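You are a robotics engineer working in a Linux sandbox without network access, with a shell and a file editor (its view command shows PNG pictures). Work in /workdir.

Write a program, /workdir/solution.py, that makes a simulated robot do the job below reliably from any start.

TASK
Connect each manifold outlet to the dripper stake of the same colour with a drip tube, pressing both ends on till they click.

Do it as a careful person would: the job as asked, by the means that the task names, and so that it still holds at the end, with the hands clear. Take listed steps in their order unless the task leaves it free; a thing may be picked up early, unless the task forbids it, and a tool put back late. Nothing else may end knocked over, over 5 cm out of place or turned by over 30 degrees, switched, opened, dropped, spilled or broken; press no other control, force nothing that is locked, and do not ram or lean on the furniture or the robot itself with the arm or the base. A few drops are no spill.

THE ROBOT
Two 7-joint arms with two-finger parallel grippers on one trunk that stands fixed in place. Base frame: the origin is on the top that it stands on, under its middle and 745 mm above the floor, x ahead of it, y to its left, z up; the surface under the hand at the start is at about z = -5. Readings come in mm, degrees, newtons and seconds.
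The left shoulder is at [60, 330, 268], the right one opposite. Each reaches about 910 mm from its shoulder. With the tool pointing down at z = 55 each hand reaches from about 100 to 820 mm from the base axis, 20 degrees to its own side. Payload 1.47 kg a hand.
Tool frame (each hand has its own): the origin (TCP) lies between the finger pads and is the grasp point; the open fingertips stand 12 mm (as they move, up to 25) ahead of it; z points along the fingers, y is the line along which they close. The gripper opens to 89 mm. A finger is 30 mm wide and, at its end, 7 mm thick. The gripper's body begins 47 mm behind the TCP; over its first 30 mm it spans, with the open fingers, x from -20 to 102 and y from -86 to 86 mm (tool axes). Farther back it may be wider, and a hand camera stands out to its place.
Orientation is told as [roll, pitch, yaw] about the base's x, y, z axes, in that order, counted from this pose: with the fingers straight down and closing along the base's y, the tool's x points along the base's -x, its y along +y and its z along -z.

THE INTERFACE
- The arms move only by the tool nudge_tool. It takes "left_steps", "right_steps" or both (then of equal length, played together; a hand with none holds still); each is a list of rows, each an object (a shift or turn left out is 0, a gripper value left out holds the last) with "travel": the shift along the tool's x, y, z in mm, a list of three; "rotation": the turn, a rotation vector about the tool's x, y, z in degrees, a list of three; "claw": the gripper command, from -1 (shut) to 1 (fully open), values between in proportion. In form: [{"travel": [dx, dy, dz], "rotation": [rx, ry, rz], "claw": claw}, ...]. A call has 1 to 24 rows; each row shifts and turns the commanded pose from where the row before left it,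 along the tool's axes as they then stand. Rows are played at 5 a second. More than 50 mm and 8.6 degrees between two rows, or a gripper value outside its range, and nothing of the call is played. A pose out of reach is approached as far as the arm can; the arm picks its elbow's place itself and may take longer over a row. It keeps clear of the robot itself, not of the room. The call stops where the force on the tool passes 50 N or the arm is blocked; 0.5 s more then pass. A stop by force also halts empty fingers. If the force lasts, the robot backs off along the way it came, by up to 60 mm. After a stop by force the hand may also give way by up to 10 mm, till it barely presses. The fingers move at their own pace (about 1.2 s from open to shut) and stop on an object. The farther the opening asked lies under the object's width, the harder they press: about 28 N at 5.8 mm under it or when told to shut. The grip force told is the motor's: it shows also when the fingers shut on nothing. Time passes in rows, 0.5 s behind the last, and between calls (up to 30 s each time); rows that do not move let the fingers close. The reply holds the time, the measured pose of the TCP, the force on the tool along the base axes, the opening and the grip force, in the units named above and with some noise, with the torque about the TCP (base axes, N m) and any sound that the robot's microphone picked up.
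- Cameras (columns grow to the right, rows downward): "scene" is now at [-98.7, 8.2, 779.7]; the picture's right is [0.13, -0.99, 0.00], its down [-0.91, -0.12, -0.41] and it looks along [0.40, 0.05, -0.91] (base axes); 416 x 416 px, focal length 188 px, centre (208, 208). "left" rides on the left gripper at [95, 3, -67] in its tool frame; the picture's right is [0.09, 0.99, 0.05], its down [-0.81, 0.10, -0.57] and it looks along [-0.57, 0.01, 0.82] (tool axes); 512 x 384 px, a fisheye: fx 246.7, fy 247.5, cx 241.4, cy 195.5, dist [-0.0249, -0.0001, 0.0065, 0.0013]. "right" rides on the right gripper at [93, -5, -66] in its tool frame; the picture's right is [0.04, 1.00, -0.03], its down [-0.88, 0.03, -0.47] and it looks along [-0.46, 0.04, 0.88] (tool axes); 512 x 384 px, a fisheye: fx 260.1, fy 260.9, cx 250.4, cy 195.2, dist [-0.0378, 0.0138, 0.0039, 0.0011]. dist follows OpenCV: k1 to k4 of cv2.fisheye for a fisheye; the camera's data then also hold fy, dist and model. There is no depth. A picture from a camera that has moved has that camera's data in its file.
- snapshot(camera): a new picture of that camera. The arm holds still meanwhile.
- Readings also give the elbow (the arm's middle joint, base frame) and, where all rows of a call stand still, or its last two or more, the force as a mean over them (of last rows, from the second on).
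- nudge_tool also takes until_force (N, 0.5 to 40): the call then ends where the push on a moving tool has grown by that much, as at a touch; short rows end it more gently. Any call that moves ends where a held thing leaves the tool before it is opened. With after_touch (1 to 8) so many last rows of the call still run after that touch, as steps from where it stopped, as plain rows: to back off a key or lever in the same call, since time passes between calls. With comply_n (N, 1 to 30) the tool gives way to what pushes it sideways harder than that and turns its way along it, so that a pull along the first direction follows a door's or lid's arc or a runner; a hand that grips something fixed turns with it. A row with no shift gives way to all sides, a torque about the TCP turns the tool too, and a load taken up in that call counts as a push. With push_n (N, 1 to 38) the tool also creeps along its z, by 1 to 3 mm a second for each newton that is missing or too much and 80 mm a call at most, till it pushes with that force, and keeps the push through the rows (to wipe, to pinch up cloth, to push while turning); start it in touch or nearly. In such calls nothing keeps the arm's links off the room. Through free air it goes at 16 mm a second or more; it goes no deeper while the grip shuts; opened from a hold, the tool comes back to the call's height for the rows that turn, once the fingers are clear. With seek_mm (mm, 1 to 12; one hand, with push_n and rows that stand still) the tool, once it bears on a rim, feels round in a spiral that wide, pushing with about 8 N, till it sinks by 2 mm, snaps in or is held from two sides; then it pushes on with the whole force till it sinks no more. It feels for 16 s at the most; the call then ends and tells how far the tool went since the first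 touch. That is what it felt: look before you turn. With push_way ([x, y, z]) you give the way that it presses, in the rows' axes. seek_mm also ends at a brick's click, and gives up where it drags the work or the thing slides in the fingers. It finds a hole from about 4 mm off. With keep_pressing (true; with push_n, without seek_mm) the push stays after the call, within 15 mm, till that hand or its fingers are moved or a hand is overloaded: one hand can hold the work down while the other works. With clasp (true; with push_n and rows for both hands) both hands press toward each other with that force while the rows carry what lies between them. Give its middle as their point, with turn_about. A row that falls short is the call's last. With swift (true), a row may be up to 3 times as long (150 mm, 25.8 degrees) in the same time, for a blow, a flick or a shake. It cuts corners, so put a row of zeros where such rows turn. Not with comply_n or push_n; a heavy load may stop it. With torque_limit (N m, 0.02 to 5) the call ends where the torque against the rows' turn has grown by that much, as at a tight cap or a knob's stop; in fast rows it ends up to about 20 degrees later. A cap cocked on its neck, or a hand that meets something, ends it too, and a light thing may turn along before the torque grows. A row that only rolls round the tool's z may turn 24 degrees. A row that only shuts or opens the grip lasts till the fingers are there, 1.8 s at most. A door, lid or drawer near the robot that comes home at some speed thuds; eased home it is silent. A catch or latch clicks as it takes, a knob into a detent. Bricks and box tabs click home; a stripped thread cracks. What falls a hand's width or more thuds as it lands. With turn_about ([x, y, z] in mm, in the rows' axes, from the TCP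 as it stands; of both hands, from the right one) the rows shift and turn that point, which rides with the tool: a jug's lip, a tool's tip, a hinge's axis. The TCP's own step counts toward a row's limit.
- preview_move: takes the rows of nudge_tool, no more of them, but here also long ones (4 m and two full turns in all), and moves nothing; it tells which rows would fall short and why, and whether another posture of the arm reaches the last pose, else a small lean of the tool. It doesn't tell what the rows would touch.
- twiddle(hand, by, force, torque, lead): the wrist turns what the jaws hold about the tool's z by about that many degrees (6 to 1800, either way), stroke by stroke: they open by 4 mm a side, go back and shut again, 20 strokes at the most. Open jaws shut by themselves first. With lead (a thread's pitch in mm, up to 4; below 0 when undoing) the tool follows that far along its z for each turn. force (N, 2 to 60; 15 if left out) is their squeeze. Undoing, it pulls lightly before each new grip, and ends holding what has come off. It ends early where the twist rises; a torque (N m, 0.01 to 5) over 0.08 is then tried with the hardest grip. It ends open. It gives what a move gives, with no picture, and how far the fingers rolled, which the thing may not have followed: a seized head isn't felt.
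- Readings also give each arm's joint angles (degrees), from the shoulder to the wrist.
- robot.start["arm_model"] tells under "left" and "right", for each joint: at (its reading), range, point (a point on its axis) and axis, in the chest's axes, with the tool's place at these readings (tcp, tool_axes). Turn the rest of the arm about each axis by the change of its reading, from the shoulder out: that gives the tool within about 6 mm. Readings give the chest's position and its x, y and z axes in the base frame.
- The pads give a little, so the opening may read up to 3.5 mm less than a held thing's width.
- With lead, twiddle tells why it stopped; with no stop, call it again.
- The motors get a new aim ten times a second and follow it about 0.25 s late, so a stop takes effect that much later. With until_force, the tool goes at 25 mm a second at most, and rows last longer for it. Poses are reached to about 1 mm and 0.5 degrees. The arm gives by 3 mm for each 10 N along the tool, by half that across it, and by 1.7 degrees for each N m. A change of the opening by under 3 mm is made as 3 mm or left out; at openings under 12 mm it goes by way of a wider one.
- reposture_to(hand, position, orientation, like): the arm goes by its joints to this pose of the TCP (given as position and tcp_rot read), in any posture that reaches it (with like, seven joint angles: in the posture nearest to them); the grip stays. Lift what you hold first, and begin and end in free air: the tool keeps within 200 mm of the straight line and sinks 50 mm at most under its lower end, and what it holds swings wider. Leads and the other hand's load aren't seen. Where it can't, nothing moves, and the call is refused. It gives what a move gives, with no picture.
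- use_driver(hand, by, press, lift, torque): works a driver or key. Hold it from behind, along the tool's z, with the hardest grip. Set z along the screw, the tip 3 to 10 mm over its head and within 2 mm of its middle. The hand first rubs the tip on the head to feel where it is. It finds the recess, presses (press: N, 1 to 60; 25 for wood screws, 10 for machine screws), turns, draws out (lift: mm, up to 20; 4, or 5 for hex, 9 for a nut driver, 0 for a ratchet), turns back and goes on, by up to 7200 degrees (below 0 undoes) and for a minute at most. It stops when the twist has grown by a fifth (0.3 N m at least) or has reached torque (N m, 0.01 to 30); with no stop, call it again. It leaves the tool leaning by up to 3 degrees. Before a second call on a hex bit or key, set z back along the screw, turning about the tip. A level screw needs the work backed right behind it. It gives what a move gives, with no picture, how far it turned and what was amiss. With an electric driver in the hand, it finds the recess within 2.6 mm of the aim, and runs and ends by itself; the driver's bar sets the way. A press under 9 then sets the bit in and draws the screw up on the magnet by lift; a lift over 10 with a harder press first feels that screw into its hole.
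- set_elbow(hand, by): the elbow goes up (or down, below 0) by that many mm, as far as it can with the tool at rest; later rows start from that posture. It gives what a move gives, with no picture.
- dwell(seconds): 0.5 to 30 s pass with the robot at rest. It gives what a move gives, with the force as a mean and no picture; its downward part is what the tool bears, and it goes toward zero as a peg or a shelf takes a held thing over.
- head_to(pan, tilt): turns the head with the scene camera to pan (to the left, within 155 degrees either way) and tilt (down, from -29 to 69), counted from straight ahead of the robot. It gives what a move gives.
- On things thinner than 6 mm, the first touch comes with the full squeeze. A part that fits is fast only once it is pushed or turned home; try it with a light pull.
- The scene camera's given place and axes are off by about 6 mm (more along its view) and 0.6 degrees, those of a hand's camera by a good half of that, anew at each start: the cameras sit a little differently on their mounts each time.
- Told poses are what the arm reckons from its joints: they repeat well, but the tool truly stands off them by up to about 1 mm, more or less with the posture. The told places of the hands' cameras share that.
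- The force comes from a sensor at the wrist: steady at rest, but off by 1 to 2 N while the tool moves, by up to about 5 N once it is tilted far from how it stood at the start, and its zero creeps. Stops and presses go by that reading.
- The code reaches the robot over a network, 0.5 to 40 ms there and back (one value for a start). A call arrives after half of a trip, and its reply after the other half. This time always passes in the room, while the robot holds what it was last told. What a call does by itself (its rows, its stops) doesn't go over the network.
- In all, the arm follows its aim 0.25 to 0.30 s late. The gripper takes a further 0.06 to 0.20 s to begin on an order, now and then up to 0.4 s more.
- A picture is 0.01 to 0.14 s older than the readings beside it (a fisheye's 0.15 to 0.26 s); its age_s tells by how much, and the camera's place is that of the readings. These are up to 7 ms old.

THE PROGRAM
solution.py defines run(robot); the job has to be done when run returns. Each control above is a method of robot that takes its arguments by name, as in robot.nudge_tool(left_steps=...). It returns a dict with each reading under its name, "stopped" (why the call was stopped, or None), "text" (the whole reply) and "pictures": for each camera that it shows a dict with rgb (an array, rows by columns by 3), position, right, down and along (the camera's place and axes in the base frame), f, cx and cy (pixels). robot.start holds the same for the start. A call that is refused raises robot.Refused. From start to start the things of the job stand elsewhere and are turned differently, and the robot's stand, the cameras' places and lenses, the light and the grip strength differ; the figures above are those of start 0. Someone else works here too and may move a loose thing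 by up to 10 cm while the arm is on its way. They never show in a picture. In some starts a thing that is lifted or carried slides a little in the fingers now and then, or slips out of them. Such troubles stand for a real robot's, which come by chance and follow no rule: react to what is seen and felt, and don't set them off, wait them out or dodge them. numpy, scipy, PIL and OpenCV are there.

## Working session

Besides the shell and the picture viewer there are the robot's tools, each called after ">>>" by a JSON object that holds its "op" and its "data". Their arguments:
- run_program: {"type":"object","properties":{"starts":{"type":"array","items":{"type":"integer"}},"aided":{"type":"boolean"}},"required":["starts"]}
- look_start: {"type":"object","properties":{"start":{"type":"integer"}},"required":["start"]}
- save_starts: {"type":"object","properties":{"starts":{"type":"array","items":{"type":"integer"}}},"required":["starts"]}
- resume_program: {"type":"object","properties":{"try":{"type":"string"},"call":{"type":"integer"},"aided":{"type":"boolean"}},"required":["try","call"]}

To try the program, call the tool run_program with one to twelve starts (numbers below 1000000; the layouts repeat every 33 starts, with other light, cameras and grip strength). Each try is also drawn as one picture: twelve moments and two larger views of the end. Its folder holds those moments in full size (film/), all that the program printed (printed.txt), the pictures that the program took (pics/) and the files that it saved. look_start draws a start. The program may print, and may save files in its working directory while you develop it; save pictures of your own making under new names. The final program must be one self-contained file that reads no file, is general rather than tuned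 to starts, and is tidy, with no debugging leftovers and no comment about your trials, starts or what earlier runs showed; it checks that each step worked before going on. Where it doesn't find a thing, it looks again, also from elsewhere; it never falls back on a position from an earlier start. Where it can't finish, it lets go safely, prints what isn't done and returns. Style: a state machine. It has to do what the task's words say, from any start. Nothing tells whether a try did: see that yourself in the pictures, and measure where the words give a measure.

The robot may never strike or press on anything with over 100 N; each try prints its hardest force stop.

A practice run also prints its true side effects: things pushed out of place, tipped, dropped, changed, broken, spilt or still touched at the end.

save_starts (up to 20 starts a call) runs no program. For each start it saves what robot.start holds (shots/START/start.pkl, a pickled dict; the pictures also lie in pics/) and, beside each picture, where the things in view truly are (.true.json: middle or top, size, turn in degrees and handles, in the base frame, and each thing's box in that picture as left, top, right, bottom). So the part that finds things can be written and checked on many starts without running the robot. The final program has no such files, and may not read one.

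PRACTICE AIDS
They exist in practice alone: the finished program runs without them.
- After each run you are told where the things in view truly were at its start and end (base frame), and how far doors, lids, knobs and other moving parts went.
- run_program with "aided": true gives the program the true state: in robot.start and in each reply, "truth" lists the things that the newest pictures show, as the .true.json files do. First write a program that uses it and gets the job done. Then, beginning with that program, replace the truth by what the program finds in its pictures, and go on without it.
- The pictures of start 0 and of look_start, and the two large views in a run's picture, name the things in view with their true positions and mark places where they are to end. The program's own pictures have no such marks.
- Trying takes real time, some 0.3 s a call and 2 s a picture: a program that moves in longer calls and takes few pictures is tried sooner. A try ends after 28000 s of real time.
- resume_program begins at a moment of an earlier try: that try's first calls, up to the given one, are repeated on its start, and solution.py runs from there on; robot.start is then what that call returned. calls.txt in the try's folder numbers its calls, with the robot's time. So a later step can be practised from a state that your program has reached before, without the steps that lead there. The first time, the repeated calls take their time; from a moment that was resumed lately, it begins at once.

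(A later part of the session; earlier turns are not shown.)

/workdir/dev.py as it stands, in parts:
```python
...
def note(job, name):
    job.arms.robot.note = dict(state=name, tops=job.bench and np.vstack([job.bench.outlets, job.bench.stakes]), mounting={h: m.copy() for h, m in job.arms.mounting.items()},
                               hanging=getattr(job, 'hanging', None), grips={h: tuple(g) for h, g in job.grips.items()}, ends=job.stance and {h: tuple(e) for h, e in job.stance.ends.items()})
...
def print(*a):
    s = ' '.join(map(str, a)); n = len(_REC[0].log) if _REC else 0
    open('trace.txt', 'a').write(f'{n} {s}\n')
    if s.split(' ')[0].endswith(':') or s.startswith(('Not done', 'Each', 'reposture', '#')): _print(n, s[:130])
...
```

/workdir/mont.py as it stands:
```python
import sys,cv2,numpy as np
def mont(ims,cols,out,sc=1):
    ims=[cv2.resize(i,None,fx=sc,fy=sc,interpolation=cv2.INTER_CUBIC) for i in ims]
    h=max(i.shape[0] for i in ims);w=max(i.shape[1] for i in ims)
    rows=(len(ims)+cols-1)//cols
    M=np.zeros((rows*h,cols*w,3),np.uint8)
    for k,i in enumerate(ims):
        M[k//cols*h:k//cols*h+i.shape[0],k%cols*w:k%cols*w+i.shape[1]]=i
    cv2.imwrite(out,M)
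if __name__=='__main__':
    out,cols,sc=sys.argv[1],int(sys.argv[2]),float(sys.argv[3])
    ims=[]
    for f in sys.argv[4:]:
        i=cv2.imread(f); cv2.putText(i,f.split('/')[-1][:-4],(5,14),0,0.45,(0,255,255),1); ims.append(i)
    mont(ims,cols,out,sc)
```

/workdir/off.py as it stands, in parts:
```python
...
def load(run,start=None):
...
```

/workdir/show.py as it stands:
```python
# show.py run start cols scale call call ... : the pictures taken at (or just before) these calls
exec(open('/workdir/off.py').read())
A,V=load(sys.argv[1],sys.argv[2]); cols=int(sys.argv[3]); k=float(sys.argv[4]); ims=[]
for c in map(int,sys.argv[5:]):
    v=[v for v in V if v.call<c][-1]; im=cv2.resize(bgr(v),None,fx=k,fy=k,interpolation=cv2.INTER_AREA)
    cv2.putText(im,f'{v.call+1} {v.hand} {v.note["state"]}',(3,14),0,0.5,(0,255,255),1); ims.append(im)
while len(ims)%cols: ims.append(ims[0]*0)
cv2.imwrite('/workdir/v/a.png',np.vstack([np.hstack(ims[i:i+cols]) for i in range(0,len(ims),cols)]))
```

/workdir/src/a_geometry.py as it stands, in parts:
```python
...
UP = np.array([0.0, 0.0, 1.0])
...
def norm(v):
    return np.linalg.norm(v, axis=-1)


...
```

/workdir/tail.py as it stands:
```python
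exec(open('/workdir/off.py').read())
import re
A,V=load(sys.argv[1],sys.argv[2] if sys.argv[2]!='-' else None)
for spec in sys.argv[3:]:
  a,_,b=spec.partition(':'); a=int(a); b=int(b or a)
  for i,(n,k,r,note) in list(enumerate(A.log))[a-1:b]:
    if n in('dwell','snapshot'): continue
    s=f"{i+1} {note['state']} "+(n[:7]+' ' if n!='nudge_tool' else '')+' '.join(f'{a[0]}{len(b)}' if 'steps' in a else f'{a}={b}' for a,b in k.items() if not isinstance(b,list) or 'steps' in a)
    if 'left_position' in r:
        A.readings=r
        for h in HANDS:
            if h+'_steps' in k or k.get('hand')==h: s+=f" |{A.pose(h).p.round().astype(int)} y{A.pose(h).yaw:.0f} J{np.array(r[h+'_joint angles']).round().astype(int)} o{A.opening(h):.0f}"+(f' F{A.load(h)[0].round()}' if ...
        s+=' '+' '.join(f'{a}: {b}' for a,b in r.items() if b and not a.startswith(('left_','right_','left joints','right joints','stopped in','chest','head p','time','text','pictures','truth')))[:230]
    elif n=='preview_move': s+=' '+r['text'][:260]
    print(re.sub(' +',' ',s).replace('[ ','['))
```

>>> {"op": "run_program", "data": {"starts": [224,226,208,241,257,259,242,285,281,262,244,290], "aided": true}}

```text
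start 224: the program ran to its end; ended at 1072 s after 1041 calls; force stops 0; side effects: none; picture: runs/045_start224/film.png
truly, at the start (base frame, mm): drip tube middle [134.0, 179.0, 2.0]; tube connector middle [147.0, 96.0, 7.0], turned -157.0 degrees; tube connector middle [168.0, 98.0, 7.0], turned 17.0 degrees; drip tube middle [190.0, 151.0, 6.0]; tube connector middle [240.0, 65.0, 7.0], turned 39.0 degrees; tube connector middle [284.0, 156.0, 7.0], turned 74.0 degrees; drip tube middle [455.0, 165.0, 2.0]; tube connector middle [470.0, 72.0, 7.0], turned 25.0 degrees; tube connector middle [525.0, 110.0, 7.0], turned 36.0 degrees; drip tube middle [419.0, -473.0, 4.0]; tube connector middle [328.0, -474.0, 7.0], turned 72.0 degrees; tube connector middle [369.0, -389.0, 8.0], turned 4.0 degrees; drip tube middle [451.0, -439.0, 2.0]; tube connector middle [514.0, -381.0, 7.0], turned 88.0 degrees; tube connector middle [531.0, -408.0, 7.0], turned 116.0 degrees; white daisy plant middle [519.0, 431.0, 158.0], turned 14.0 degrees
truly, at the end (base frame, mm): drip tube middle [273.0, -92.0, 163.0]; tube connector middle [239.0, -178.0, 73.0], turned -152.0 degrees; tube connector middle [318.0, -4.0, 115.0], turned -78.0 degrees; drip tube middle [317.0, -251.0, 170.0]; tube connector middle [251.0, -227.0, 73.0], turned -146.0 degrees; tube connector middle [390.0, -295.0, 115.0], turned -59.0 degrees; drip tube middle [303.0, -247.0, 173.0]; tube connector middle [263.0, -275.0, 73.0], turned -13.0 degrees; tube connector middle [372.0, -222.0, 115.0], turned -34.0 degrees; drip tube middle [286.0, -146.0, 172.0]; tube connector middle [227.0, -129.0, 73.0], turned -87.0 degrees; tube connector middle [354.0, -150.0, 115.0],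 turned -69.0 degrees; drip tube middle [259.0, -61.0, 169.0]; tube connector middle [336.0, -77.0, 115.0], turned 97.0 degrees; tube connector middle [215.0, -81.0, 73.0], turned 63.0 degrees; white daisy plant middle [519.0, 431.0, 158.0], turned 14.0 degrees
668 # parted left [158.4  95.8   7.6] 0.0
876 # parted left [157.7  95.6   7.6] 18.0
1041 Each outlet is connected to its stake.
calls 1041 real 2178 cpu 42

start 226: the program ran to its end; ended at 1055 s after 940 calls; force stops 0; side effects: none; picture: runs/045_start226/film.png
truly, at the start (base frame, mm): drip tube middle [41.0, 189.0, 0.0]; tube connector middle [64.0, 110.0, 4.0], turned -133.0 degrees; tube connector middle [95.0, 119.0, 4.0], turned -159.0 degrees; drip tube middle [276.0, 306.0, 0.0]; tube connector middle [241.0, 224.0, 4.0], turned -164.0 degrees; tube connector middle [308.0, 222.0, 4.0], turned 169.0 degrees; drip tube middle [476.0, 192.0, 0.0]; tube connector middle [383.0, 156.0, 4.0], turned -52.0 degrees; tube connector middle [486.0, 91.0, 4.0], turned 170.0 degrees; drip tube middle [164.0, -523.0, 0.0]; tube connector middle [150.0, -437.0, 4.0], turned -157.0 degrees; tube connector middle [200.0, -448.0, 4.0], turned 170.0 degrees; drip tube middle [509.0, -389.0, 0.0]; tube connector middle [414.0, -396.0, 4.0], turned -106.0 degrees; tube connector middle [469.0, -293.0, 4.0], turned 34.0 degrees
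truly, at the end (base frame, mm): drip tube middle [248.0, -43.0, 158.0]; tube connector middle [306.0, 38.0, 110.0], turned 93.0 degrees; tube connector middle [197.0, -118.0, 69.0], turned 67.0 degrees; drip tube middle [250.0, -211.0, 167.0]; tube connector middle [202.0, -219.0, 69.0], turned -81.0 degrees; tube connector middle [319.0, -187.0, 110.0], turned -43.0 degrees; drip tube middle [249.0, -64.0, 159.0]; tube connector middle [194.0, -69.0, 69.0], turned -96.0 degrees; tube connector middle [314.0, -112.0, 110.0], turned -63.0 degrees; drip tube middle [242.0, -5.0, 162.0]; tube connector middle [310.0, -37.0, 110.0], turned 76.0 degrees; tube connector middle [192.0, -19.0, 69.0], turned 17.0 degrees; drip tube middle [260.0, -204.0, 164.0]; tube connector middle [323.0, -262.0, 110.0], turned 47.0 degrees; tube connector middle [199.0, -168.0, 69.0], turned 53.0 degrees; white daisy plant middle [586.0, 428.0, 155.0], turned 3.0 degrees
286 take: the hanging connector is out of reach
581 take: the hanging connector is not where it was seen
602 take: the hanging connector is not where it was seen
940 Each outlet is connected to its stake.
calls 940 real 2024 cpu 42

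start 208: the program ran to its end; ended at 961 s after 1049 calls; force stops 0; side effects: none; picture: runs/045_start208/film.png
truly, at the start (base frame, mm): drip tube middle [169.0, 11.0, -5.0]; tube connector middle [122.0, -73.0, 0.0], turned -13.0 degrees; tube connector middle [216.0, -71.0, 0.0], turned -170.0 degrees; drip tube middle [237.0, 151.0, -5.0]; tube connector middle [229.0, 55.0, 0.0], turned 11.0 degrees; tube connector middle [310.0, 95.0, 0.0], turned -149.0 degrees; drip tube middle [444.0, 67.0, -5.0]; tube connector middle [444.0, -30.0, 0.0], turned 19.0 degrees; tube connector middle [533.0, 26.0, 0.0], turned -131.0 degrees; drip tube middle [103.0, -586.0, -5.0]; tube connector middle [91.0, -492.0, 0.0], turned 171.0 degrees; tube connector middle [177.0, -526.0, 0.0], turned -38.0 degrees; drip tube middle [319.0, -641.0, -5.0]; tube connector middle [311.0, -556.0, 0.0], turned 125.0 degrees; tube connector middle [355.0, -561.0, 0.0], turned -5.0 degrees; white daisy plant middle [632.0, 259.0, 151.0], turned 0.0 degrees
truly, at the end (base frame, mm): drip tube middle [262.0, -356.0, 164.0]; tube connector middle [327.0, -337.0, 106.0], turned 130.0 degrees; tube connector middle [209.0, -361.0, 65.0], turned 166.0 degrees; drip tube middle [252.0, -382.0, 135.0]; tube connector middle [210.0, -311.0, 65.0], turned 3.0 degrees; tube connector middle [327.0, -412.0, 106.0], turned -40.0 degrees; drip tube middle [270.0, -219.0, 162.0]; tube connector middle [212.0, -211.0, 65.0], turned -142.0 degrees; tube connector middle [328.0, -262.0, 106.0], turned -71.0 degrees; drip tube middle [266.0, -186.0, 152.0]; tube connector middle [329.0, -112.0, 106.0], turned 106.0 degrees; tube connector middle [210.0, -261.0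, 65.0], turned 33.0 degrees; drip tube middle [258.0, -157.0, 160.0]; tube connector middle [329.0, -187.0, 106.0], turned 105.0 degrees; tube connector middle [211.0, -161.0, 65.0], turned 51.0 degrees; white daisy plant middle [632.0, 259.0, 151.0], turned 0.0 degrees
1049 Each outlet is connected to its stake.
calls 1049 real 2305 cpu 48

start 241: the program ran to its end; ended at 936 s after 1047 calls; force stops 1, the hardest at 72 N; side effects: none; picture: runs/045_start241/film.png
truly, at the start (base frame, mm): drip tube middle [169.0, 11.0, -5.0]; tube connector middle [122.0, -73.0, 0.0], turned -13.0 degrees; tube connector middle [216.0, -71.0, 0.0], turned -170.0 degrees; drip tube middle [237.0, 151.0, -5.0]; tube connector middle [229.0, 55.0, 0.0], turned 11.0 degrees; tube connector middle [310.0, 95.0, 0.0], turned -149.0 degrees; drip tube middle [444.0, 67.0, -5.0]; tube connector middle [444.0, -30.0, 0.0], turned 19.0 degrees; tube connector middle [533.0, 26.0, 0.0], turned -131.0 degrees; drip tube middle [103.0, -586.0, -5.0]; tube connector middle [91.0, -492.0, 0.0], turned 171.0 degrees; tube connector middle [177.0, -526.0, 0.0], turned -38.0 degrees; drip tube middle [318.0, -641.0, -5.0]; tube connector middle [310.0, -556.0, 0.0], turned 125.0 degrees; tube connector middle [354.0, -561.0, 0.0], turned -5.0 degrees
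truly, at the end (base frame, mm): drip tube middle [261.0, -357.0, 163.0]; tube connector middle [327.0, -338.0, 106.0], turned 129.0 degrees; tube connector middle [209.0, -361.0, 64.0], turned 165.0 degrees; drip tube middle [253.0, -379.0, 137.0]; tube connector middle [327.0, -412.0, 106.0], turned 128.0 degrees; tube connector middle [210.0, -311.0, 65.0], turned -179.0 degrees; drip tube middle [270.0, -221.0, 162.0]; tube connector middle [211.0, -211.0, 65.0], turned -143.0 degrees; tube connector middle [328.0, -262.0, 106.0], turned -71.0 degrees; drip tube middle [267.0, -188.0, 152.0]; tube connector middle [329.0, -113.0, 106.0], turned 106.0 degrees; tube connector middle [210.0, -262.0, 65.0], turned 33.0 degrees; drip tube middle [257.0, -157.0, 160.0]; tube connector middle [329.0, -187.0, 106.0], turned 104.0 degrees; tube connector middle [211.0, -161.0, 64.0], turned 42.0 degrees; white daisy plant middle [633.0, 259.0, 151.0], turned -1.0 degrees
676 release: stopped (left hand): the force on the tool passed its limit at 72 N (the readings are from after the stop) (hand on the o
1047 Each outlet is connected to its stake.
calls 1047 real 2277 cpu 53

start 257: the program ran to its end; ended at 971 s after 974 calls; force stops 0; side effects: none; picture: runs/045_start257/film.png
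truly, at the start (base frame, mm): drip tube middle [134.0, 179.0, 2.0]; tube connector middle [147.0, 96.0, 7.0], turned -157.0 degrees; tube connector middle [168.0, 98.0, 7.0], turned 17.0 degrees; drip tube middle [190.0, 151.0, 6.0]; tube connector middle [240.0, 65.0, 7.0], turned 39.0 degrees; tube connector middle [284.0, 156.0, 7.0], turned 74.0 degrees; drip tube middle [455.0, 165.0, 2.0]; tube connector middle [470.0, 72.0, 7.0], turned 25.0 degrees; tube connector middle [525.0, 110.0, 7.0], turned 36.0 degrees; drip tube middle [419.0, -473.0, 4.0]; tube connector middle [328.0, -474.0, 7.0], turned 72.0 degrees; tube connector middle [369.0, -389.0, 8.0], turned 4.0 degrees; drip tube middle [451.0, -439.0, 2.0]; tube connector middle [514.0, -381.0, 7.0], turned 88.0 degrees; tube connector middle [531.0, -408.0, 7.0], turned 116.0 degrees
truly, at the end (base frame, mm): drip tube middle [259.0, -62.0, 169.0]; tube connector middle [215.0, -81.0, 73.0], turned -131.0 degrees; tube connector middle [336.0, -77.0, 115.0], turned -78.0 degrees; drip tube middle [320.0, -247.0, 169.0]; tube connector middle [251.0, -227.0, 73.0], turned -139.0 degrees; tube connector middle [390.0, -295.0, 115.0], turned -60.0 degrees; drip tube middle [306.0, -245.0, 173.0]; tube connector middle [263.0, -275.0, 73.0], turned -6.0 degrees; tube connector middle [372.0, -223.0, 115.0], turned -37.0 degrees; drip tube middle [285.0, -142.0, 173.0]; tube connector middle [228.0, -129.0, 73.0], turned -93.0 degrees; tube connector middle [354.0, -150.0, 115.0], turned -70.0 degrees; drip tube middle [270.0, -91.0, 162.0]; tube connector middle [318.0, -4.0, 115.0], turned 114.0 degrees; tube connector middle [239.0, -178.0, 73.0], turned 64.0 degrees; white daisy plant middle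 [519.0, 431.0, 158.0], turned 14.0 degrees
631 # parted left [157.5  96.4   7.5] 0.0
974 Each outlet is connected to its stake.
calls 974 real 2013 cpu 36

start 259: the program ran to its end; ended at 1017 s after 910 calls; force stops 0; side effects: none; picture: runs/045_start259/film.png
truly, at the start (base frame, mm): drip tube middle [41.0, 189.0, 0.0]; tube connector middle [64.0, 110.0, 4.0], turned -132.0 degrees; tube connector middle [95.0, 119.0, 4.0], turned -159.0 degrees; drip tube middle [276.0, 306.0, 0.0]; tube connector middle [241.0, 224.0, 4.0], turned -164.0 degrees; tube connector middle [308.0, 222.0, 4.0], turned 169.0 degrees; drip tube middle [476.0, 192.0, 0.0]; tube connector middle [383.0, 156.0, 4.0], turned -52.0 degrees; tube connector middle [486.0, 91.0, 4.0], turned 170.0 degrees; drip tube middle [164.0, -523.0, 0.0]; tube connector middle [150.0, -437.0, 4.0], turned -157.0 degrees; tube connector middle [200.0, -448.0, 4.0], turned 170.0 degrees; drip tube middle [509.0, -389.0, 0.0]; tube connector middle [414.0, -396.0, 4.0], turned -106.0 degrees; tube connector middle [470.0, -293.0, 4.0], turned 34.0 degrees; white daisy plant middle [586.0, 428.0, 155.0], turned 3.0 degrees
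truly, at the end (base frame, mm): drip tube middle [244.0, -44.0, 158.0]; tube connector middle [306.0, 38.0, 110.0], turned 92.0 degrees; tube connector middle [197.0, -119.0, 69.0], turned 64.0 degrees; drip tube middle [247.0, -85.0, 166.0]; tube connector middle [194.0, -69.0, 69.0], turned -40.0 degrees; tube connector middle [315.0, -112.0, 110.0], turned -40.0 degrees; drip tube middle [237.0, -8.0, 163.0]; tube connector middle [192.0, -19.0, 69.0], turned -76.0 degrees; tube connector middle [310.0, -37.0, 110.0], turned -61.0 degrees; drip tube middle [243.0, -229.0, 158.0]; tube connector middle [199.0, -168.0, 69.0], turned -64.0 degrees; tube connector middle [323.0, -262.0, 110.0], turned -91.0 degrees; drip tube middle [253.0, -197.0, 167.0]; tube connector middle [319.0, -187.0, 110.0], turned 45.0 degrees; tube connector middle [202.0, -219.0, 69.0], turned 40.0 degrees; white daisy plant middle [586.0, 428.0, 155.0], turned 3.0 degrees
132 take: the hanging connector is out of reach
563 take: the left hand has lost its connector
592 take: the left hand has lost its connector
910 Each outlet is connected to its stake.
calls 910 real 1953 cpu 41

start 242: the program ran to its end; ended at 1192 s after 1080 calls; force stops 0; side effects: none; picture: runs/045_start242/film.png
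truly, at the start (base frame, mm): drip tube middle [122.0, 522.0, -3.0]; tube connector middle [121.0, 434.0, 1.0], turned 29.0 degrees; tube connector middle [163.0, 445.0, 1.0], turned 177.0 degrees; drip tube middle [305.0, 583.0, -3.0]; tube connector middle [301.0, 498.0, 1.0], turned 27.0 degrees; tube connector middle [352.0, 506.0, 1.0], turned -168.0 degrees; drip tube middle [552.0, 434.0, -3.0]; tube connector middle [604.0, 365.0, 1.0], turned -155.0 degrees; tube connector middle [624.0, 387.0, 1.0], turned 54.0 degrees; drip tube middle [139.0, -101.0, -3.0]; tube connector middle [140.0, -8.0, 1.0], turned 160.0 degrees; tube connector middle [217.0, -54.0, 1.0], turned -55.0 degrees; drip tube middle [314.0, -117.0, -3.0]; tube connector middle [330.0, -25.0, 1.0], turned -1.0 degrees; tube connector middle [398.0, -89.0, 1.0], turned -68.0 degrees
truly, at the end (base frame, mm): drip tube middle [273.0, 111.0, 159.0]; tube connector middle [338.0, 66.0, 107.0], turned 68.0 degrees; tube connector middle [230.0, 177.0, 66.0], turned 124.0 degrees; drip tube middle [286.0, 229.0, 157.0]; tube connector middle [353.0, 215.0, 107.0], turned 76.0 degrees; tube connector middle [241.0, 277.0, 66.0], turned 160.0 degrees; drip tube middle [301.0, 283.0, 154.0]; tube connector middle [368.0, 364.0, 107.0], turned 92.0 degrees; tube connector middle [235.0, 227.0, 66.0], turned 144.0 degrees; drip tube middle [273.0, 110.0, 158.0]; tube connector middle [225.0, 127.0, 66.0], turned -44.0 degrees; tube connector middle [345.0, 140.0, 107.0], turned -117.0 degrees; drip tube middle [287.0, 300.0, 162.0]; tube connector middle [245.0, 326.0, 66.0], turned -102.0 degrees; tube connector middle [360.0, 290.0, 107.0], turned -104.0 degrees; lobelia plant middle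 [599.0, -344.0, 112.0], turned -6.0 degrees
84 take: the hanging connector is not where it was seen
137 take: the right hand has lost its connector
165 take: the right hand has lost its connector
195 bring: stopped in row 20 (left hand): the held thing left the tool; the commanded pose is now the measured one
1080 Each outlet is connected to its stake.
calls 1080 real 2480 cpu 46

start 285: the program ran to its end; ended at 1049 s after 1029 calls; force stops 0; side effects: none; picture: runs/045_start285/film.png
truly, at the start (base frame, mm): drip tube middle [149.0, 165.0, -2.0]; tube connector middle [224.0, 133.0, 1.0], turned 54.0 degrees; drip tube middle [306.0, 130.0, -4.0]; tube connector middle [314.0, 43.0, 0.0], turned 25.0 degrees; tube connector middle [355.0, 58.0, 0.0], turned -162.0 degrees; drip tube middle [341.0, 119.0, 3.0]; tube connector middle [425.0, 59.0, 1.0], turned 49.0 degrees; tube connector middle [420.0, 155.0, 1.0], turned 81.0 degrees; drip tube middle [-10.0, -557.0, -4.0]; tube connector middle [43.0, -486.0, 0.0], turned -50.0 degrees; tube connector middle [77.0, -532.0, 0.0], turned -58.0 degrees; drip tube middle [325.0, -535.0, -4.0]; tube connector middle [303.0, -436.0, 0.0], turned 169.0 degrees; white daisy plant middle [702.0, 291.0, 152.0], turned -6.0 degrees; white daisy nursery pot middle [705.0, 296.0, 53.0], turned -99.0 degrees
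truly, at the end (base frame, mm): drip tube middle [295.0, -159.0, 164.0]; tube connector middle [351.0, -201.0, 107.0], turned 85.0 degrees; tube connector middle [239.0, -140.0, 66.0], turned 62.0 degrees; drip tube middle [286.0, -97.0, 162.0]; tube connector middle [359.0, -127.0, 107.0], turned 93.0 degrees; tube connector middle [244.0, -90.0, 66.0], turned 82.0 degrees; drip tube middle [279.0, -292.0, 159.0]; tube connector middle [224.0, -289.0, 66.0], turned 13.0 degrees; tube connector middle [344.0, -276.0, 107.0], turned -27.0 degrees; drip tube middle [292.0, -118.0, 154.0]; tube connector middle [366.0, -52.0, 107.0], turned 100.0 degrees; tube connector middle [234.0, -189.0, 66.0], turned 44.0 degrees; drip tube middle [273.0, -297.0, 161.0]; tube connector middle [229.0, -239.0, 66.0], turned -165.0 degrees; tube connector middle [336.0, -350.0, 107.0], turned -106.0 degrees; lobelia plant middle [597.0, -761.0, 112.0], turned -6.0 degrees
1029 Each outlet is connected to its stake.
calls 1029 real 2177 cpu 36

start 281: the program ran to its end; ended at 1105 s after 1030 calls; force stops 0; side effects: none; picture: runs/045_start281/film.png
truly, at the start (base frame, mm): drip tube middle [112.0, 199.0, 4.0]; tube connector middle [130.0, 107.0, 8.0], turned 29.0 degrees; tube connector middle [191.0, 154.0, 8.0], turned -149.0 degrees; drip tube middle [316.0, 174.0, 4.0]; tube connector middle [235.0, 124.0, 8.0], turned -31.0 degrees; tube connector middle [319.0, 78.0, 8.0], turned 157.0 degrees; drip tube middle [551.0, 109.0, 4.0]; tube connector middle [503.0, 32.0, 8.0], turned -14.0 degrees; tube connector middle [548.0, 27.0, 8.0], turned -34.0 degrees; drip tube middle [316.0, -479.0, 4.0]; tube connector middle [292.0, -399.0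, 8.0], turned 4.0 degrees; tube connector middle [318.0, -392.0, 8.0], turned -180.0 degrees; drip tube middle [544.0, -429.0, 4.0]; tube connector middle [522.0, -341.0, 8.0], turned 175.0 degrees; tube connector middle [579.0, -349.0, 8.0], turned 2.0 degrees
truly, at the end (base frame, mm): drip tube middle [290.0, -102.0, 163.0]; tube connector middle [235.0, -108.0, 73.0], turned -98.0 degrees; tube connector middle [355.0, -150.0, 114.0], turned -61.0 degrees; drip tube middle [276.0, -60.0, 170.0]; tube connector middle [351.0, -75.0, 114.0], turned 98.0 degrees; tube connector middle [232.0, -58.0, 73.0], turned 65.0 degrees; drip tube middle [294.0, -255.0, 169.0]; tube connector middle [244.0, -257.0, 73.0], turned 32.0 degrees; tube connector middle [360.0, -225.0, 114.0], turned -26.0 degrees; drip tube middle [288.0, -81.0, 160.0]; tube connector middle [238.0, -157.0, 73.0], turned -138.0 degrees; tube connector middle [346.0, -1.0, 114.0], turned -89.0 degrees; drip tube middle [291.0, -253.0, 168.0]; tube connector middle [241.0, -207.0, 73.0], turned -120.0 degrees; tube connector middle [364.0, -300.0, 114.0], turned -133.0 degrees; white daisy plant middle [623.0, 391.0, 159.0], turned 3.0 degrees
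51 measure_ports: the collars do not fit the pictures
196 take: the hanging connector is out of reach
846 # parted right [ 302.6 -383.6    7.8] 32.0
1030 Each outlet is connected to its stake.
calls 1030 real 2077 cpu 44

start 262: the program ran to its end; ended at 1058 s after 954 calls; force stops 0; side effects: none; picture: runs/045_start262/film.png
truly, at the start (base frame, mm): drip tube middle [102.0, 160.0, -6.0]; tube connector middle [70.0, 63.0, -1.0], turned -1.0 degrees; tube connector middle [185.0, 103.0, -1.0], turned -145.0 degrees; drip tube middle [323.0, 350.0, -6.0]; tube connector middle [274.0, 276.0, -1.0], turned 48.0 degrees; tube connector middle [316.0, 262.0, -1.0], turned 139.0 degrees; drip tube middle [460.0, 274.0, -6.0]; tube connector middle [500.0, 192.0, -1.0], turned 54.0 degrees; tube connector middle [538.0, 234.0, -1.0], turned -147.0 degrees; drip tube middle [298.0, -328.0, -6.0]; tube connector middle [216.0, -288.0, -1.0], turned -135.0 degrees; tube connector middle [262.0, -248.0, -1.0], turned 47.0 degrees; drip tube middle [597.0, -162.0, -6.0]; tube connector middle [539.0, -91.0, -1.0], turned 59.0 degrees
truly, at the end (base frame, mm): drip tube middle [304.0, -133.0, 159.0]; tube connector middle [376.0, -167.0, 106.0], turned 103.0 degrees; tube connector middle [249.0, -79.0, 65.0], turned -179.0 degrees; drip tube middle [279.0, 81.0, 161.0]; tube connector middle [234.0, 70.0, 65.0], turned -109.0 degrees; tube connector middle [354.0, 57.0, 106.0], turned -59.0 degrees; drip tube middle [296.0, 12.0, 164.0]; tube connector middle [239.0, 20.0, 65.0], turned -85.0 degrees; tube connector middle [361.0, -18.0, 106.0], turned -55.0 degrees; drip tube middle [288.0, 50.0, 154.0]; tube connector middle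 [347.0, 131.0, 107.0], turned 102.0 degrees; tube connector middle [244.0, -30.0, 65.0], turned 96.0 degrees; drip tube middle [300.0, -129.0, 161.0]; tube connector middle [254.0, -129.0, 65.0], turned -104.0 degrees; tube connector middle [369.0, -92.0, 107.0], turned -114.0 degrees; white daisy plant middle [608.0, 533.0, 149.0], turned 6.0 degrees
767 # laid right 2.8 18 [-128.7  229.6   30.9] 18
804 # parted right [599.9 -50.1  -0.1] 0.0
954 Each outlet is connected to its stake.
calls 954 real 1908 cpu 32

start 244: the program ran to its end; ended at 986 s after 909 calls; force stops 0; side effects: none; picture: runs/045_start244/film.png
truly, at the start (base frame, mm): drip tube middle [207.0, 452.0, -2.0]; tube connector middle [148.0, 379.0, 2.0], turned -12.0 degrees; tube connector middle [235.0, 362.0, 2.0], turned 172.0 degrees; drip tube middle [354.0, 433.0, 2.0]; tube connector middle [352.0, 351.0, 3.0], turned -148.0 degrees; tube connector middle [372.0, 354.0, 2.0], turned -164.0 degrees; drip tube middle [433.0, 421.0, -2.0]; tube connector middle [459.0, 338.0, 2.0], turned 95.0 degrees; tube connector middle [496.0, 359.0, 2.0], turned -152.0 degrees; drip tube middle [202.0, -220.0, -2.0]; tube connector middle [207.0, -131.0, 2.0], turned 150.0 degrees; tube connector middle [256.0, -150.0, 2.0], turned 152.0 degrees; drip tube middle [354.0, -253.0, -2.0]; tube connector middle [326.0, -161.0, 2.0], turned 8.0 degrees; tube connector middle [418.0, -185.0, 2.0], turned -25.0 degrees
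truly, at the end (base frame, mm): drip tube middle [294.0, 207.0, 162.0]; tube connector middle [249.0, 213.0, 66.0], turned -35.0 degrees; tube connector middle [362.0, 173.0, 107.0], turned -69.0 degrees; drip tube middle [269.0, -1.0, 159.0]; tube connector middle [333.0, -51.0, 107.0], turned 106.0 degrees; tube connector middle [229.0, 64.0, 66.0], turned 137.0 degrees; drip tube middle [299.0, 181.0, 156.0]; tube connector middle [236.0, 114.0, 67.0], turned -89.0 degrees; tube connector middle [372.0, 247.0, 107.0], turned -73.0 degrees; drip tube middle [267.0, 4.0, 161.0]; tube connector middle [223.0, 14.0, 66.0], turned -114.0 degrees; tube connector middle [343.0, 24.0, 107.0], turned -124.0 degrees; drip tube middle [299.0, 156.0, 159.0]; tube connector middle [353.0, 98.0, 107.0], turned 69.0 degrees; tube connector middle [242.0, 163.0, 66.0], turned 101.0 degrees; lobelia plant middle [581.0, -469.0, 114.0], turned -8.0 degrees
679 # parted left [363.1 345.2   2.2] 0.0
716 # parted left [363.7 348.3   2.2] -32.0
909 Each outlet is connected to its stake.
calls 909 real 1802 cpu 33

start 290: the program ran to its end; ended at 1108 s after 1089 calls; force stops 0; side effects: none; picture: runs/045_start290/film.png
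truly, at the start (base frame, mm): drip tube middle [134.0, 179.0, 2.0]; tube connector middle [147.0, 96.0, 7.0], turned -157.0 degrees; tube connector middle [168.0, 98.0, 7.0], turned 17.0 degrees; drip tube middle [190.0, 151.0, 6.0]; tube connector middle [240.0, 65.0, 7.0], turned 39.0 degrees; tube connector middle [284.0, 156.0, 7.0], turned 74.0 degrees; drip tube middle [455.0, 165.0, 2.0]; tube connector middle [470.0, 72.0, 7.0], turned 25.0 degrees; tube connector middle [525.0, 110.0, 7.0], turned 36.0 degrees; drip tube middle [419.0, -473.0, 4.0]; tube connector middle [328.0, -474.0, 7.0], turned 72.0 degrees; tube connector middle [369.0, -389.0, 8.0], turned 4.0 degrees; drip tube middle [451.0, -439.0, 2.0]; tube connector middle [514.0, -381.0, 7.0], turned 88.0 degrees; tube connector middle [531.0, -408.0, 7.0], turned 116.0 degrees
truly, at the end (base frame, mm): drip tube middle [259.0, -62.0, 169.0]; tube connector middle [215.0, -81.0, 73.0], turned -140.0 degrees; tube connector middle [336.0, -77.0, 115.0], turned -79.0 degrees; drip tube middle [304.0, -244.0, 173.0]; tube connector middle [263.0, -275.0, 73.0], turned -60.0 degrees; tube connector middle [372.0, -223.0, 115.0], turned -32.0 degrees; drip tube middle [317.0, -249.0, 170.0]; tube connector middle [251.0, -227.0, 73.0], turned -146.0 degrees; tube connector middle [390.0, -295.0, 115.0], turned -65.0 degrees; drip tube middle [286.0, -131.0, 172.0]; tube connector middle [227.0, -129.0, 73.0], turned -92.0 degrees; tube connector middle [354.0, -150.0, 115.0], turned -70.0 degrees; drip tube middle [271.0, -91.0, 162.0]; tube connector middle [318.0, -4.0, 115.0], turned 107.0 degrees; tube connector middle [239.0, -178.0, 73.0], turned 59.0 degrees; white daisy plant middle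 [519.0, 431.0, 158.0], turned 14.0 degrees
345 take: the hanging connector is not where it was seen
688 # parted left [157.6  96.    7.4] 0.0
1089 Each outlet is connected to its stake.
calls 1089 real 2340 cpu 42
```

```bash
cd /workdir && cp -r src src_v9; python tail.py 45 241 664:686 | cut -c1-250; grep -E "plan" runs/045_start241/trace.txt | cut -c1-60; echo; python tail.py 43 208 722:734 | cut -c1-200; grep -hE "guard|swerve|aside" runs/045_*/trace.txt | head
```

```text
664 press l1 |[326 -256 117] y-259 J[64 27 7 112 73 3 98] o16 F[-0. 1. 22.] 
665 release l1 |[326 -256 117] y-259 J[64 27 7 112 73 3 98] o32 
666 release preview l2 every row is in reach
667 release l9 |[304 -153 223] y-259 J[69 -3 -5 136 42 13 127] o32 
668 release l5 until_force=4.0 |[304 -153 248] y-259 J[67 -5 -4 135 35 16 134] o32 
669 release l2 |[305 -152 313] y-259 J[63 -11 -2 130 24 26 144] o32 
670 release r1 |[205 -205 79] y-230 J[20 -26 68 167 -15 59 -40] o32 
671 release preview r2 every row is in reach
672 release r9 |[127 -113 191] y-230 J[38 -21 58 142 -13 89 -37] o32 
673 release r12 until_force=4.0 |[127 -112 248] y-230 J[41 -27 53 136 -13 97 -44] o32 
674 release r2 |[126 -113 314] y-230 J[42 -31 48 129 -14 106 -51] o32 
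675 release r1 |[126 -113 313] y-230 J[42 -30 49 129 -15 106 -50] o32 
676 release repostu hand=right |[249 -237 374] y86 J[-22 -40 27 120 14 116 -86] o32 stopped: stopped (left hand): the force on the tool passed its limit at 72 N (the readings are from after the stop) (hand on the other arm); the commanded pose is now
677 release r1 |[249 -235 375] y87 J[-22 -40 28 120 13 116 -86] o32 stops so far: 1, the hardest at 72 N
678 release preview r2 every row is in reach
679 release l1 |[307 -150 311] y-258 J[63 -11 -2 130 24 26 144] o32 F[0. 2. -2.] stops so far: 1, the hardest at 72 N
680 release preview l2 every row is in reach
681 release r1 |[249 -235 375] y87 J[-22 -40 28 120 13 116 -86] o32 stops so far: 1, the hardest at 72 N
682 release repostu hand=right |[390 -612 313] y0 J[-50 -15 5 120 9 68 -48] o32 stops so far: 1, the hardest at 72 N
683 release l1 |[307 -151 313] y-258 J[63 -10 -2 129 23 27 145] o32 stops so far: 1, the hardest at 72 N
684 release repostu hand=left |[390 150 314] y0 J[31 -28 0 131 -6 67 34] o32 stops so far: 1, the hardest at 72 N
253 plan 4l+108-85/232+0 3l+108-100/51+0 2l+102+130/25+0 1l+
406 plan 3l+108-100/51+0 2l+102+130/25+0 1l+108+150/1+0 0l+1
554 plan 2l+102+130/25+0 1l+108+150/1+0 0l+108+130/10+42
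692 plan 1l+108+150/1+0 0l+108+130/10+42
865 plan 0l+108+130/10+42
877 plan 0l+108+130/10+42

722 release l1 |[325 -406 122] y-258 J[66 48 6 83 15 6 156] o32 stops so far: 1
723 release preview l2 every row is in reach
724 release l9 |[301 -300 236] y-258 J[59 18 11 111 16 9 156] o32 stops so far: 1
725 release l3 until_force=4.0 |[301 -300 248] y-258 J[60 18 11 111 15 10 156] o32 stops so far: 1
726 release l2 |[302 -300 312] y-258 J[61 13 8 106 12 20 160] o32 stops so far: 1
727 release r1 |[205 -303 81] y-245 J[45 -32 26 178 -24 66 -34] o32 stops so far: 1
728 release preview r2 every row is in reach
729 release r9 |[155 -195 192] y-245 J[53 -29 32 153 -12 92 -34] o32 stops so far: 1
730 release r12 until_force=4.0 |[155 -196 248] y-245 J[53 -34 30 147 -13 102 -39] o32 stops so far: 1
731 release r2 |[155 -195 313] y-245 J[53 -37 28 138 -16 111 -45] o32 stops so far: 1
732 release r1 |[155 -195 313] y-245 J[53 -37 28 138 -16 111 -45] o32 stops so far: 1
733 release repostu hand=right |[116 -95 308] y-259 J[57 -46 22 139 1 89 -29] o32 stopped: stopped (left hand): the arm was blocked (arm near the other arm); the commanded pose is now the measured one
734 release r1 |[117 -97 304] y-259 J[57 -46 22 140 1 89 -29] o32 stops so far: 2
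```

```bash
cd /workdir && for s in 242:60:200 259:545:625 226:560:635 290:335:350; do IFS=: read a b c <<< $s; echo == $a; grep -E "hang |refit|held|bring:" runs/045_start$a/trace.txt | awk -v b=$b -v c=$c '$1>=b && $1<=c' | cut -c1-130; done
```

```text
== 242
80 hang r S [13.5 26.9  6.4] [ 59.   16.8 -78.9] [0.21, 0.27, 0.18] err[-0.7 -0.2  1.4] dtilt 28
84     refit 0.01 err[ 6.1 15.7 32.1] dtilt 1
101 hang r S [ -1.4  -7.3 -16.7] [-17.4  10.8 -97.9] [0.38] err[-0.7  1.2  2.1] dtilt 2
105     refit 0.27 err[-0.1  0.6  0.3] dtilt 2
113      held 15.6 n,y,m[-0.5  0.1  2.4] tilt 12/10
125 hang l MO [-11.1  -1.7  22.8] [-13.2 -22.7 -96.5] [0.46] err[-0.3  0.6  0.5] dtilt -1
129     refit 0.05 err[ 2.7 -7.9 13.2] dtilt -2
137      held 0.0 n,y,m[-39.5  10.5  45.8] tilt 15/18
154 hang l MO [ 10.8   1.3 -17.9] [  2.8 -28.1 -95.9] [0.47] err[ 0.5 -0.1  2.8] dtilt -1
158     refit 0.44 err[0.6 0.2 2.5] dtilt 0
165      held 0.0 n,y,m[-33.7   8.5  14.1] tilt 17/19
182 hang l MO [-6.4 -3.3  0.6] [-18.2 -19.9 -96.3] [0.56] err[-0.9 -0.9  1.3] dtilt -1
186     refit 0.42 err[-0.9  0.5  0.1] dtilt -1
193      held 15.6 n,y,m[ 0.   0.2 -0.8] tilt 16/16
195 bring: stopped in row 20 (left hand): the held thing left the tool; the commanded pose is now the measured one
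== 259
553 hang r S [11.1 44.3  9.2] [  9.2   9.4 -99.1] [0.53] err[-0.6 -1.   0.2] dtilt -1
557     refit 0.45 err[-1.6 10.1  5.2] dtilt 3
563      held 0.0 n,y,m[-45.1  18.2  13.3] tilt 10/4
580 hang r S [-1.5 -2.2 -0.1] [  9.1   7.2 -99.3] [0.33] err[-0.2 -0.   1. ] dtilt -1
584     refit 0.16 err[-3.4 11.6  4.6] dtilt 1
592      held 0.0 n,y,m[-34.1  15.   17.3] tilt 8/2
609 hang r S [45.1  5.7  6.6] [ 13.1  -8.2 -98.8] [0.46] err[-0.3 -0.3  1.6] dtilt -0
613     refit 0.4 err[-0.3 -0.4  1.2] dtilt -1
621      held 15.6 n,y,m[ 0.9 -0.1  0.1] tilt 8/9
== 226
577 hang r O [ 9.6 45.8  8.5] [ 13.4   8.1 -98.8] [0.4] err[-0.2 -1.5  1.9] dtilt 0
581     refit 0.05 err[-3.8 23.3  5.3] dtilt 3
598 hang r O [ 0.9 -1.6  3.3] [ -1.3  13.8 -99. ] [0.48] err[-0.3 -0.2  4.7] dtilt -0
602     refit 0.01 err[ 1.7 16.8  9.8] dtilt 0
619 hang r O [45.6  5.4 10.9] [ 11.1  -6.5 -99.2] [0.45] err[ 0.2 -0.8  2.3] dtilt -2
623     refit 0.41 err[ 0.3 -0.8  2. ] dtilt -3
629      held 15.5 n,y,m[ 0.4 -0.3  2.6] tilt 6/9
== 290
341 hang l S [ 30.   73.1 -41.1] [ 36.4  28.4 -88.7] [0.29] err[ 15.6  40.1 -21.4] dtilt 9
345     refit 0.01 err[ 12.9  45.5 -30. ] dtilt 26
```

```bash
cd /workdir && python - <<'E'
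exec(open('/workdir/off.py').read())
for st,a,b in((259,545,594),(226,570,604),(242,118,167)):
    A,V=load('45',st); print('==',st)
    for v in V:
        if a<v.call<b:
            h=v.note['hanging']; o,=v.note['grips']
            print(v.call+1,v.hand[0],np.round(v.readings[o+'_position']),[(np.round(t['centre']).astype(int).tolist(),t.get('tilt')) for t in v.truth if t['name']=='tube connector' and norm(np.array(t['centre'])-h-90*UP)<170])
E
python tail.py 45 259 546:560 | cut -c1-200; python show.py 45 259 3 0.7 550 553 557 561 563 584
```

```text
== 259
550 l [ 546. -182.  359.] [([588, -96, 149], 9), ([546, -176, 337], 90)]
553 l [ 546. -182.  359.] [([588, -96, 149], 9), ([546, -176, 337], 90)]
557 l [ 546. -182.  359.] [([589, -108, 148], 7), ([546, -176, 337], 90)]
561 r [ 546. -182.  359.] [([609, -140, 135], 4), ([546, -176, 337], 90)]
563 l [ 546. -182.  359.] [([609, -140, 135], 4), ([546, -176, 337], 90)]
577 l [ 502. -196.  350.] [([542, -112, 139], 8), ([502, -189, 328], 90)]
580 l [ 502. -196.  350.] [([542, -112, 139], 8), ([502, -189, 328], 90)]
584 l [ 502. -196.  350.] [([545, -124, 138], 7), ([502, -189, 328], 90)]
590 r [ 502. -196.  350.] [([560, -144, 123], 2), ([502, -189, 328], 90)]
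592 l [ 502. -196.  350.] [([560, -144, 123], 2), ([502, -189, 328], 90)]
== 226
574 l [ 548. -182.  358.] [([589, -97, 148], 9), ([547, -177, 336], 90)]
577 l [ 548. -182.  358.] [([589, -97, 148], 9), ([547, -177, 336], 90)]
581 l [ 548. -182.  358.] [([592, -121, 145], 5), ([547, -177, 336], 90)]
595 l [ 454. -131.  350.] [([542, -109, 140], 8), ([457, -128, 328], 90)]
598 l [ 454. -131.  350.] [([542, -109, 140], 8), ([457, -128, 328], 90)]
602 l [ 454. -131.  350.] [([540, -126, 134], 8), ([457, -128, 328], 90)]
== 242
122 r [535. 168. 320.] [([526, 178, 305], 72), ([573, 112, 159], 16)]
125 r [535. 168. 320.] [([526, 178, 305], 72), ([573, 112, 159], 16)]
129 r [535. 168. 320.] [([526, 178, 305], 72), ([570, 120, 148], 17)]
135 l [535. 168. 320.] [([526, 178, 305], 72), ([554, 148, 115], 18)]
137 r [535. 168. 320.] [([526, 178, 305], 72), ([554, 148, 115], 18)]
151 r [561. 189. 297.] [([557, 203, 282], 72), ([573, 134, 116], 17)]
154 r [561. 189. 297.] [([557, 203, 282], 72), ([573, 134, 116], 17)]
158 r [561. 189. 297.] [([557, 202, 282], 72), ([573, 134, 116], 17)]
163 l [561. 189. 297.] [([557, 203, 282], 72), ([565, 169, 108], 19)]
165 r [561. 189. 297.] [([557, 203, 282], 72), ([565, 169, 108], 19)]
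546 hold_out preview r2 every row is in reach
547 hold_out r8 |[546 -182 359] y93 J[8 12 20 82 -20 94 -66] o16 
548 take l7 |[562 7 266] y-279 J[25 18 -8 98 52 67 76] o88 
551 take l5 |[491 -5 266] y-243 J[36 -6 0 132 58 22 105] o88 
554 take preview l3 every row is in reach
555 take l8 |[582 -65 196] y-269 J[35 23 -6 102 54 40 83] o64 
558 take l4 |[585 -93 170] y-269 J[39 29 -6 97 50 38 89] o64 
559 take l1 |[585 -93 170] y-269 J[39 29 -6 97 50 38 89] o0 
```

View /workdir/v/a.png

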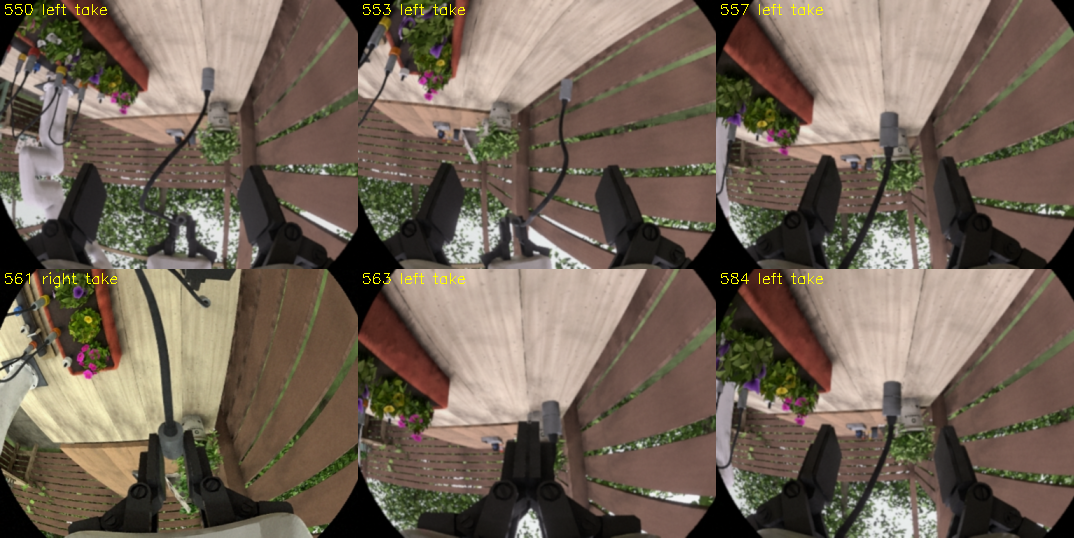

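```bash
cd /workdir && ls && wc -l src/* && cat mkfinal.sh build.sh
```

```text
__pycache__
build.sh
cal14.pkl
dev.py
e.py
e1.py
e10.py
e11.py
e12.py
e13.py
e14.py
e2.py
e3.py
e4.py
e5.py
e6.py
e7.py
e8.py
e9.py
ed.py
eres.py
final_v7.py
held23.pkl
held27.pkl
last.sh
lib0.py
mkfinal.sh
mkres.py
mkres2.py
mont.py
moves.pkl
off.py
pics
runs
shots
show.py
solution.py
src
src_v1
src_v2
src_v3
src_v4
src_v5
src_v6
src_v7
src_v8
src_v9
start0
t.py
t1.py
t10.py
t11.py
t12.py
t13.py
t14.py
t15.py
t16.py
t17.py
t18.py
t19.py
t2.py
t20.py
t21.py
t22.py
t23.py
t24.py
t25.py
t26.py
t27.py
t28.py
t29.py
t3.py
t30.py
t31.py
t32.py
t33.py
t34.py
t35.py
t36.py
t4.py
t40.py
t41.py
t42.py
t43.py
t44.py
t45.py
t46.py
t47.py
t48.py
t49.py
t5.py
t50.py
t51.py
t52.py
t53.py
t6.py
t7.py
t8.py
t9.py
tail.py
v
  116 src/a_geometry.py
  276 src/b_vision.py
  202 src/c_connectors.py
  182 src/d_arms.py
  265 src/e_grips.py
  670 src/f_job.py
 1711 total
#!/bin/bash
cat src/*.py | grep -v '# dbg$' > solution.py
python -m pyflakes solution.py 2>/dev/null; awk 'length>120{print FILENAME":"FNR": "length}' solution.py; python -c "import solution"; wc -l solution.py
#!/bin/bash
cd /workdir; cat src/*.py "$@" dev.py > solution.py; python3 -m py_compile solution.py && wc -l solution.py
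```

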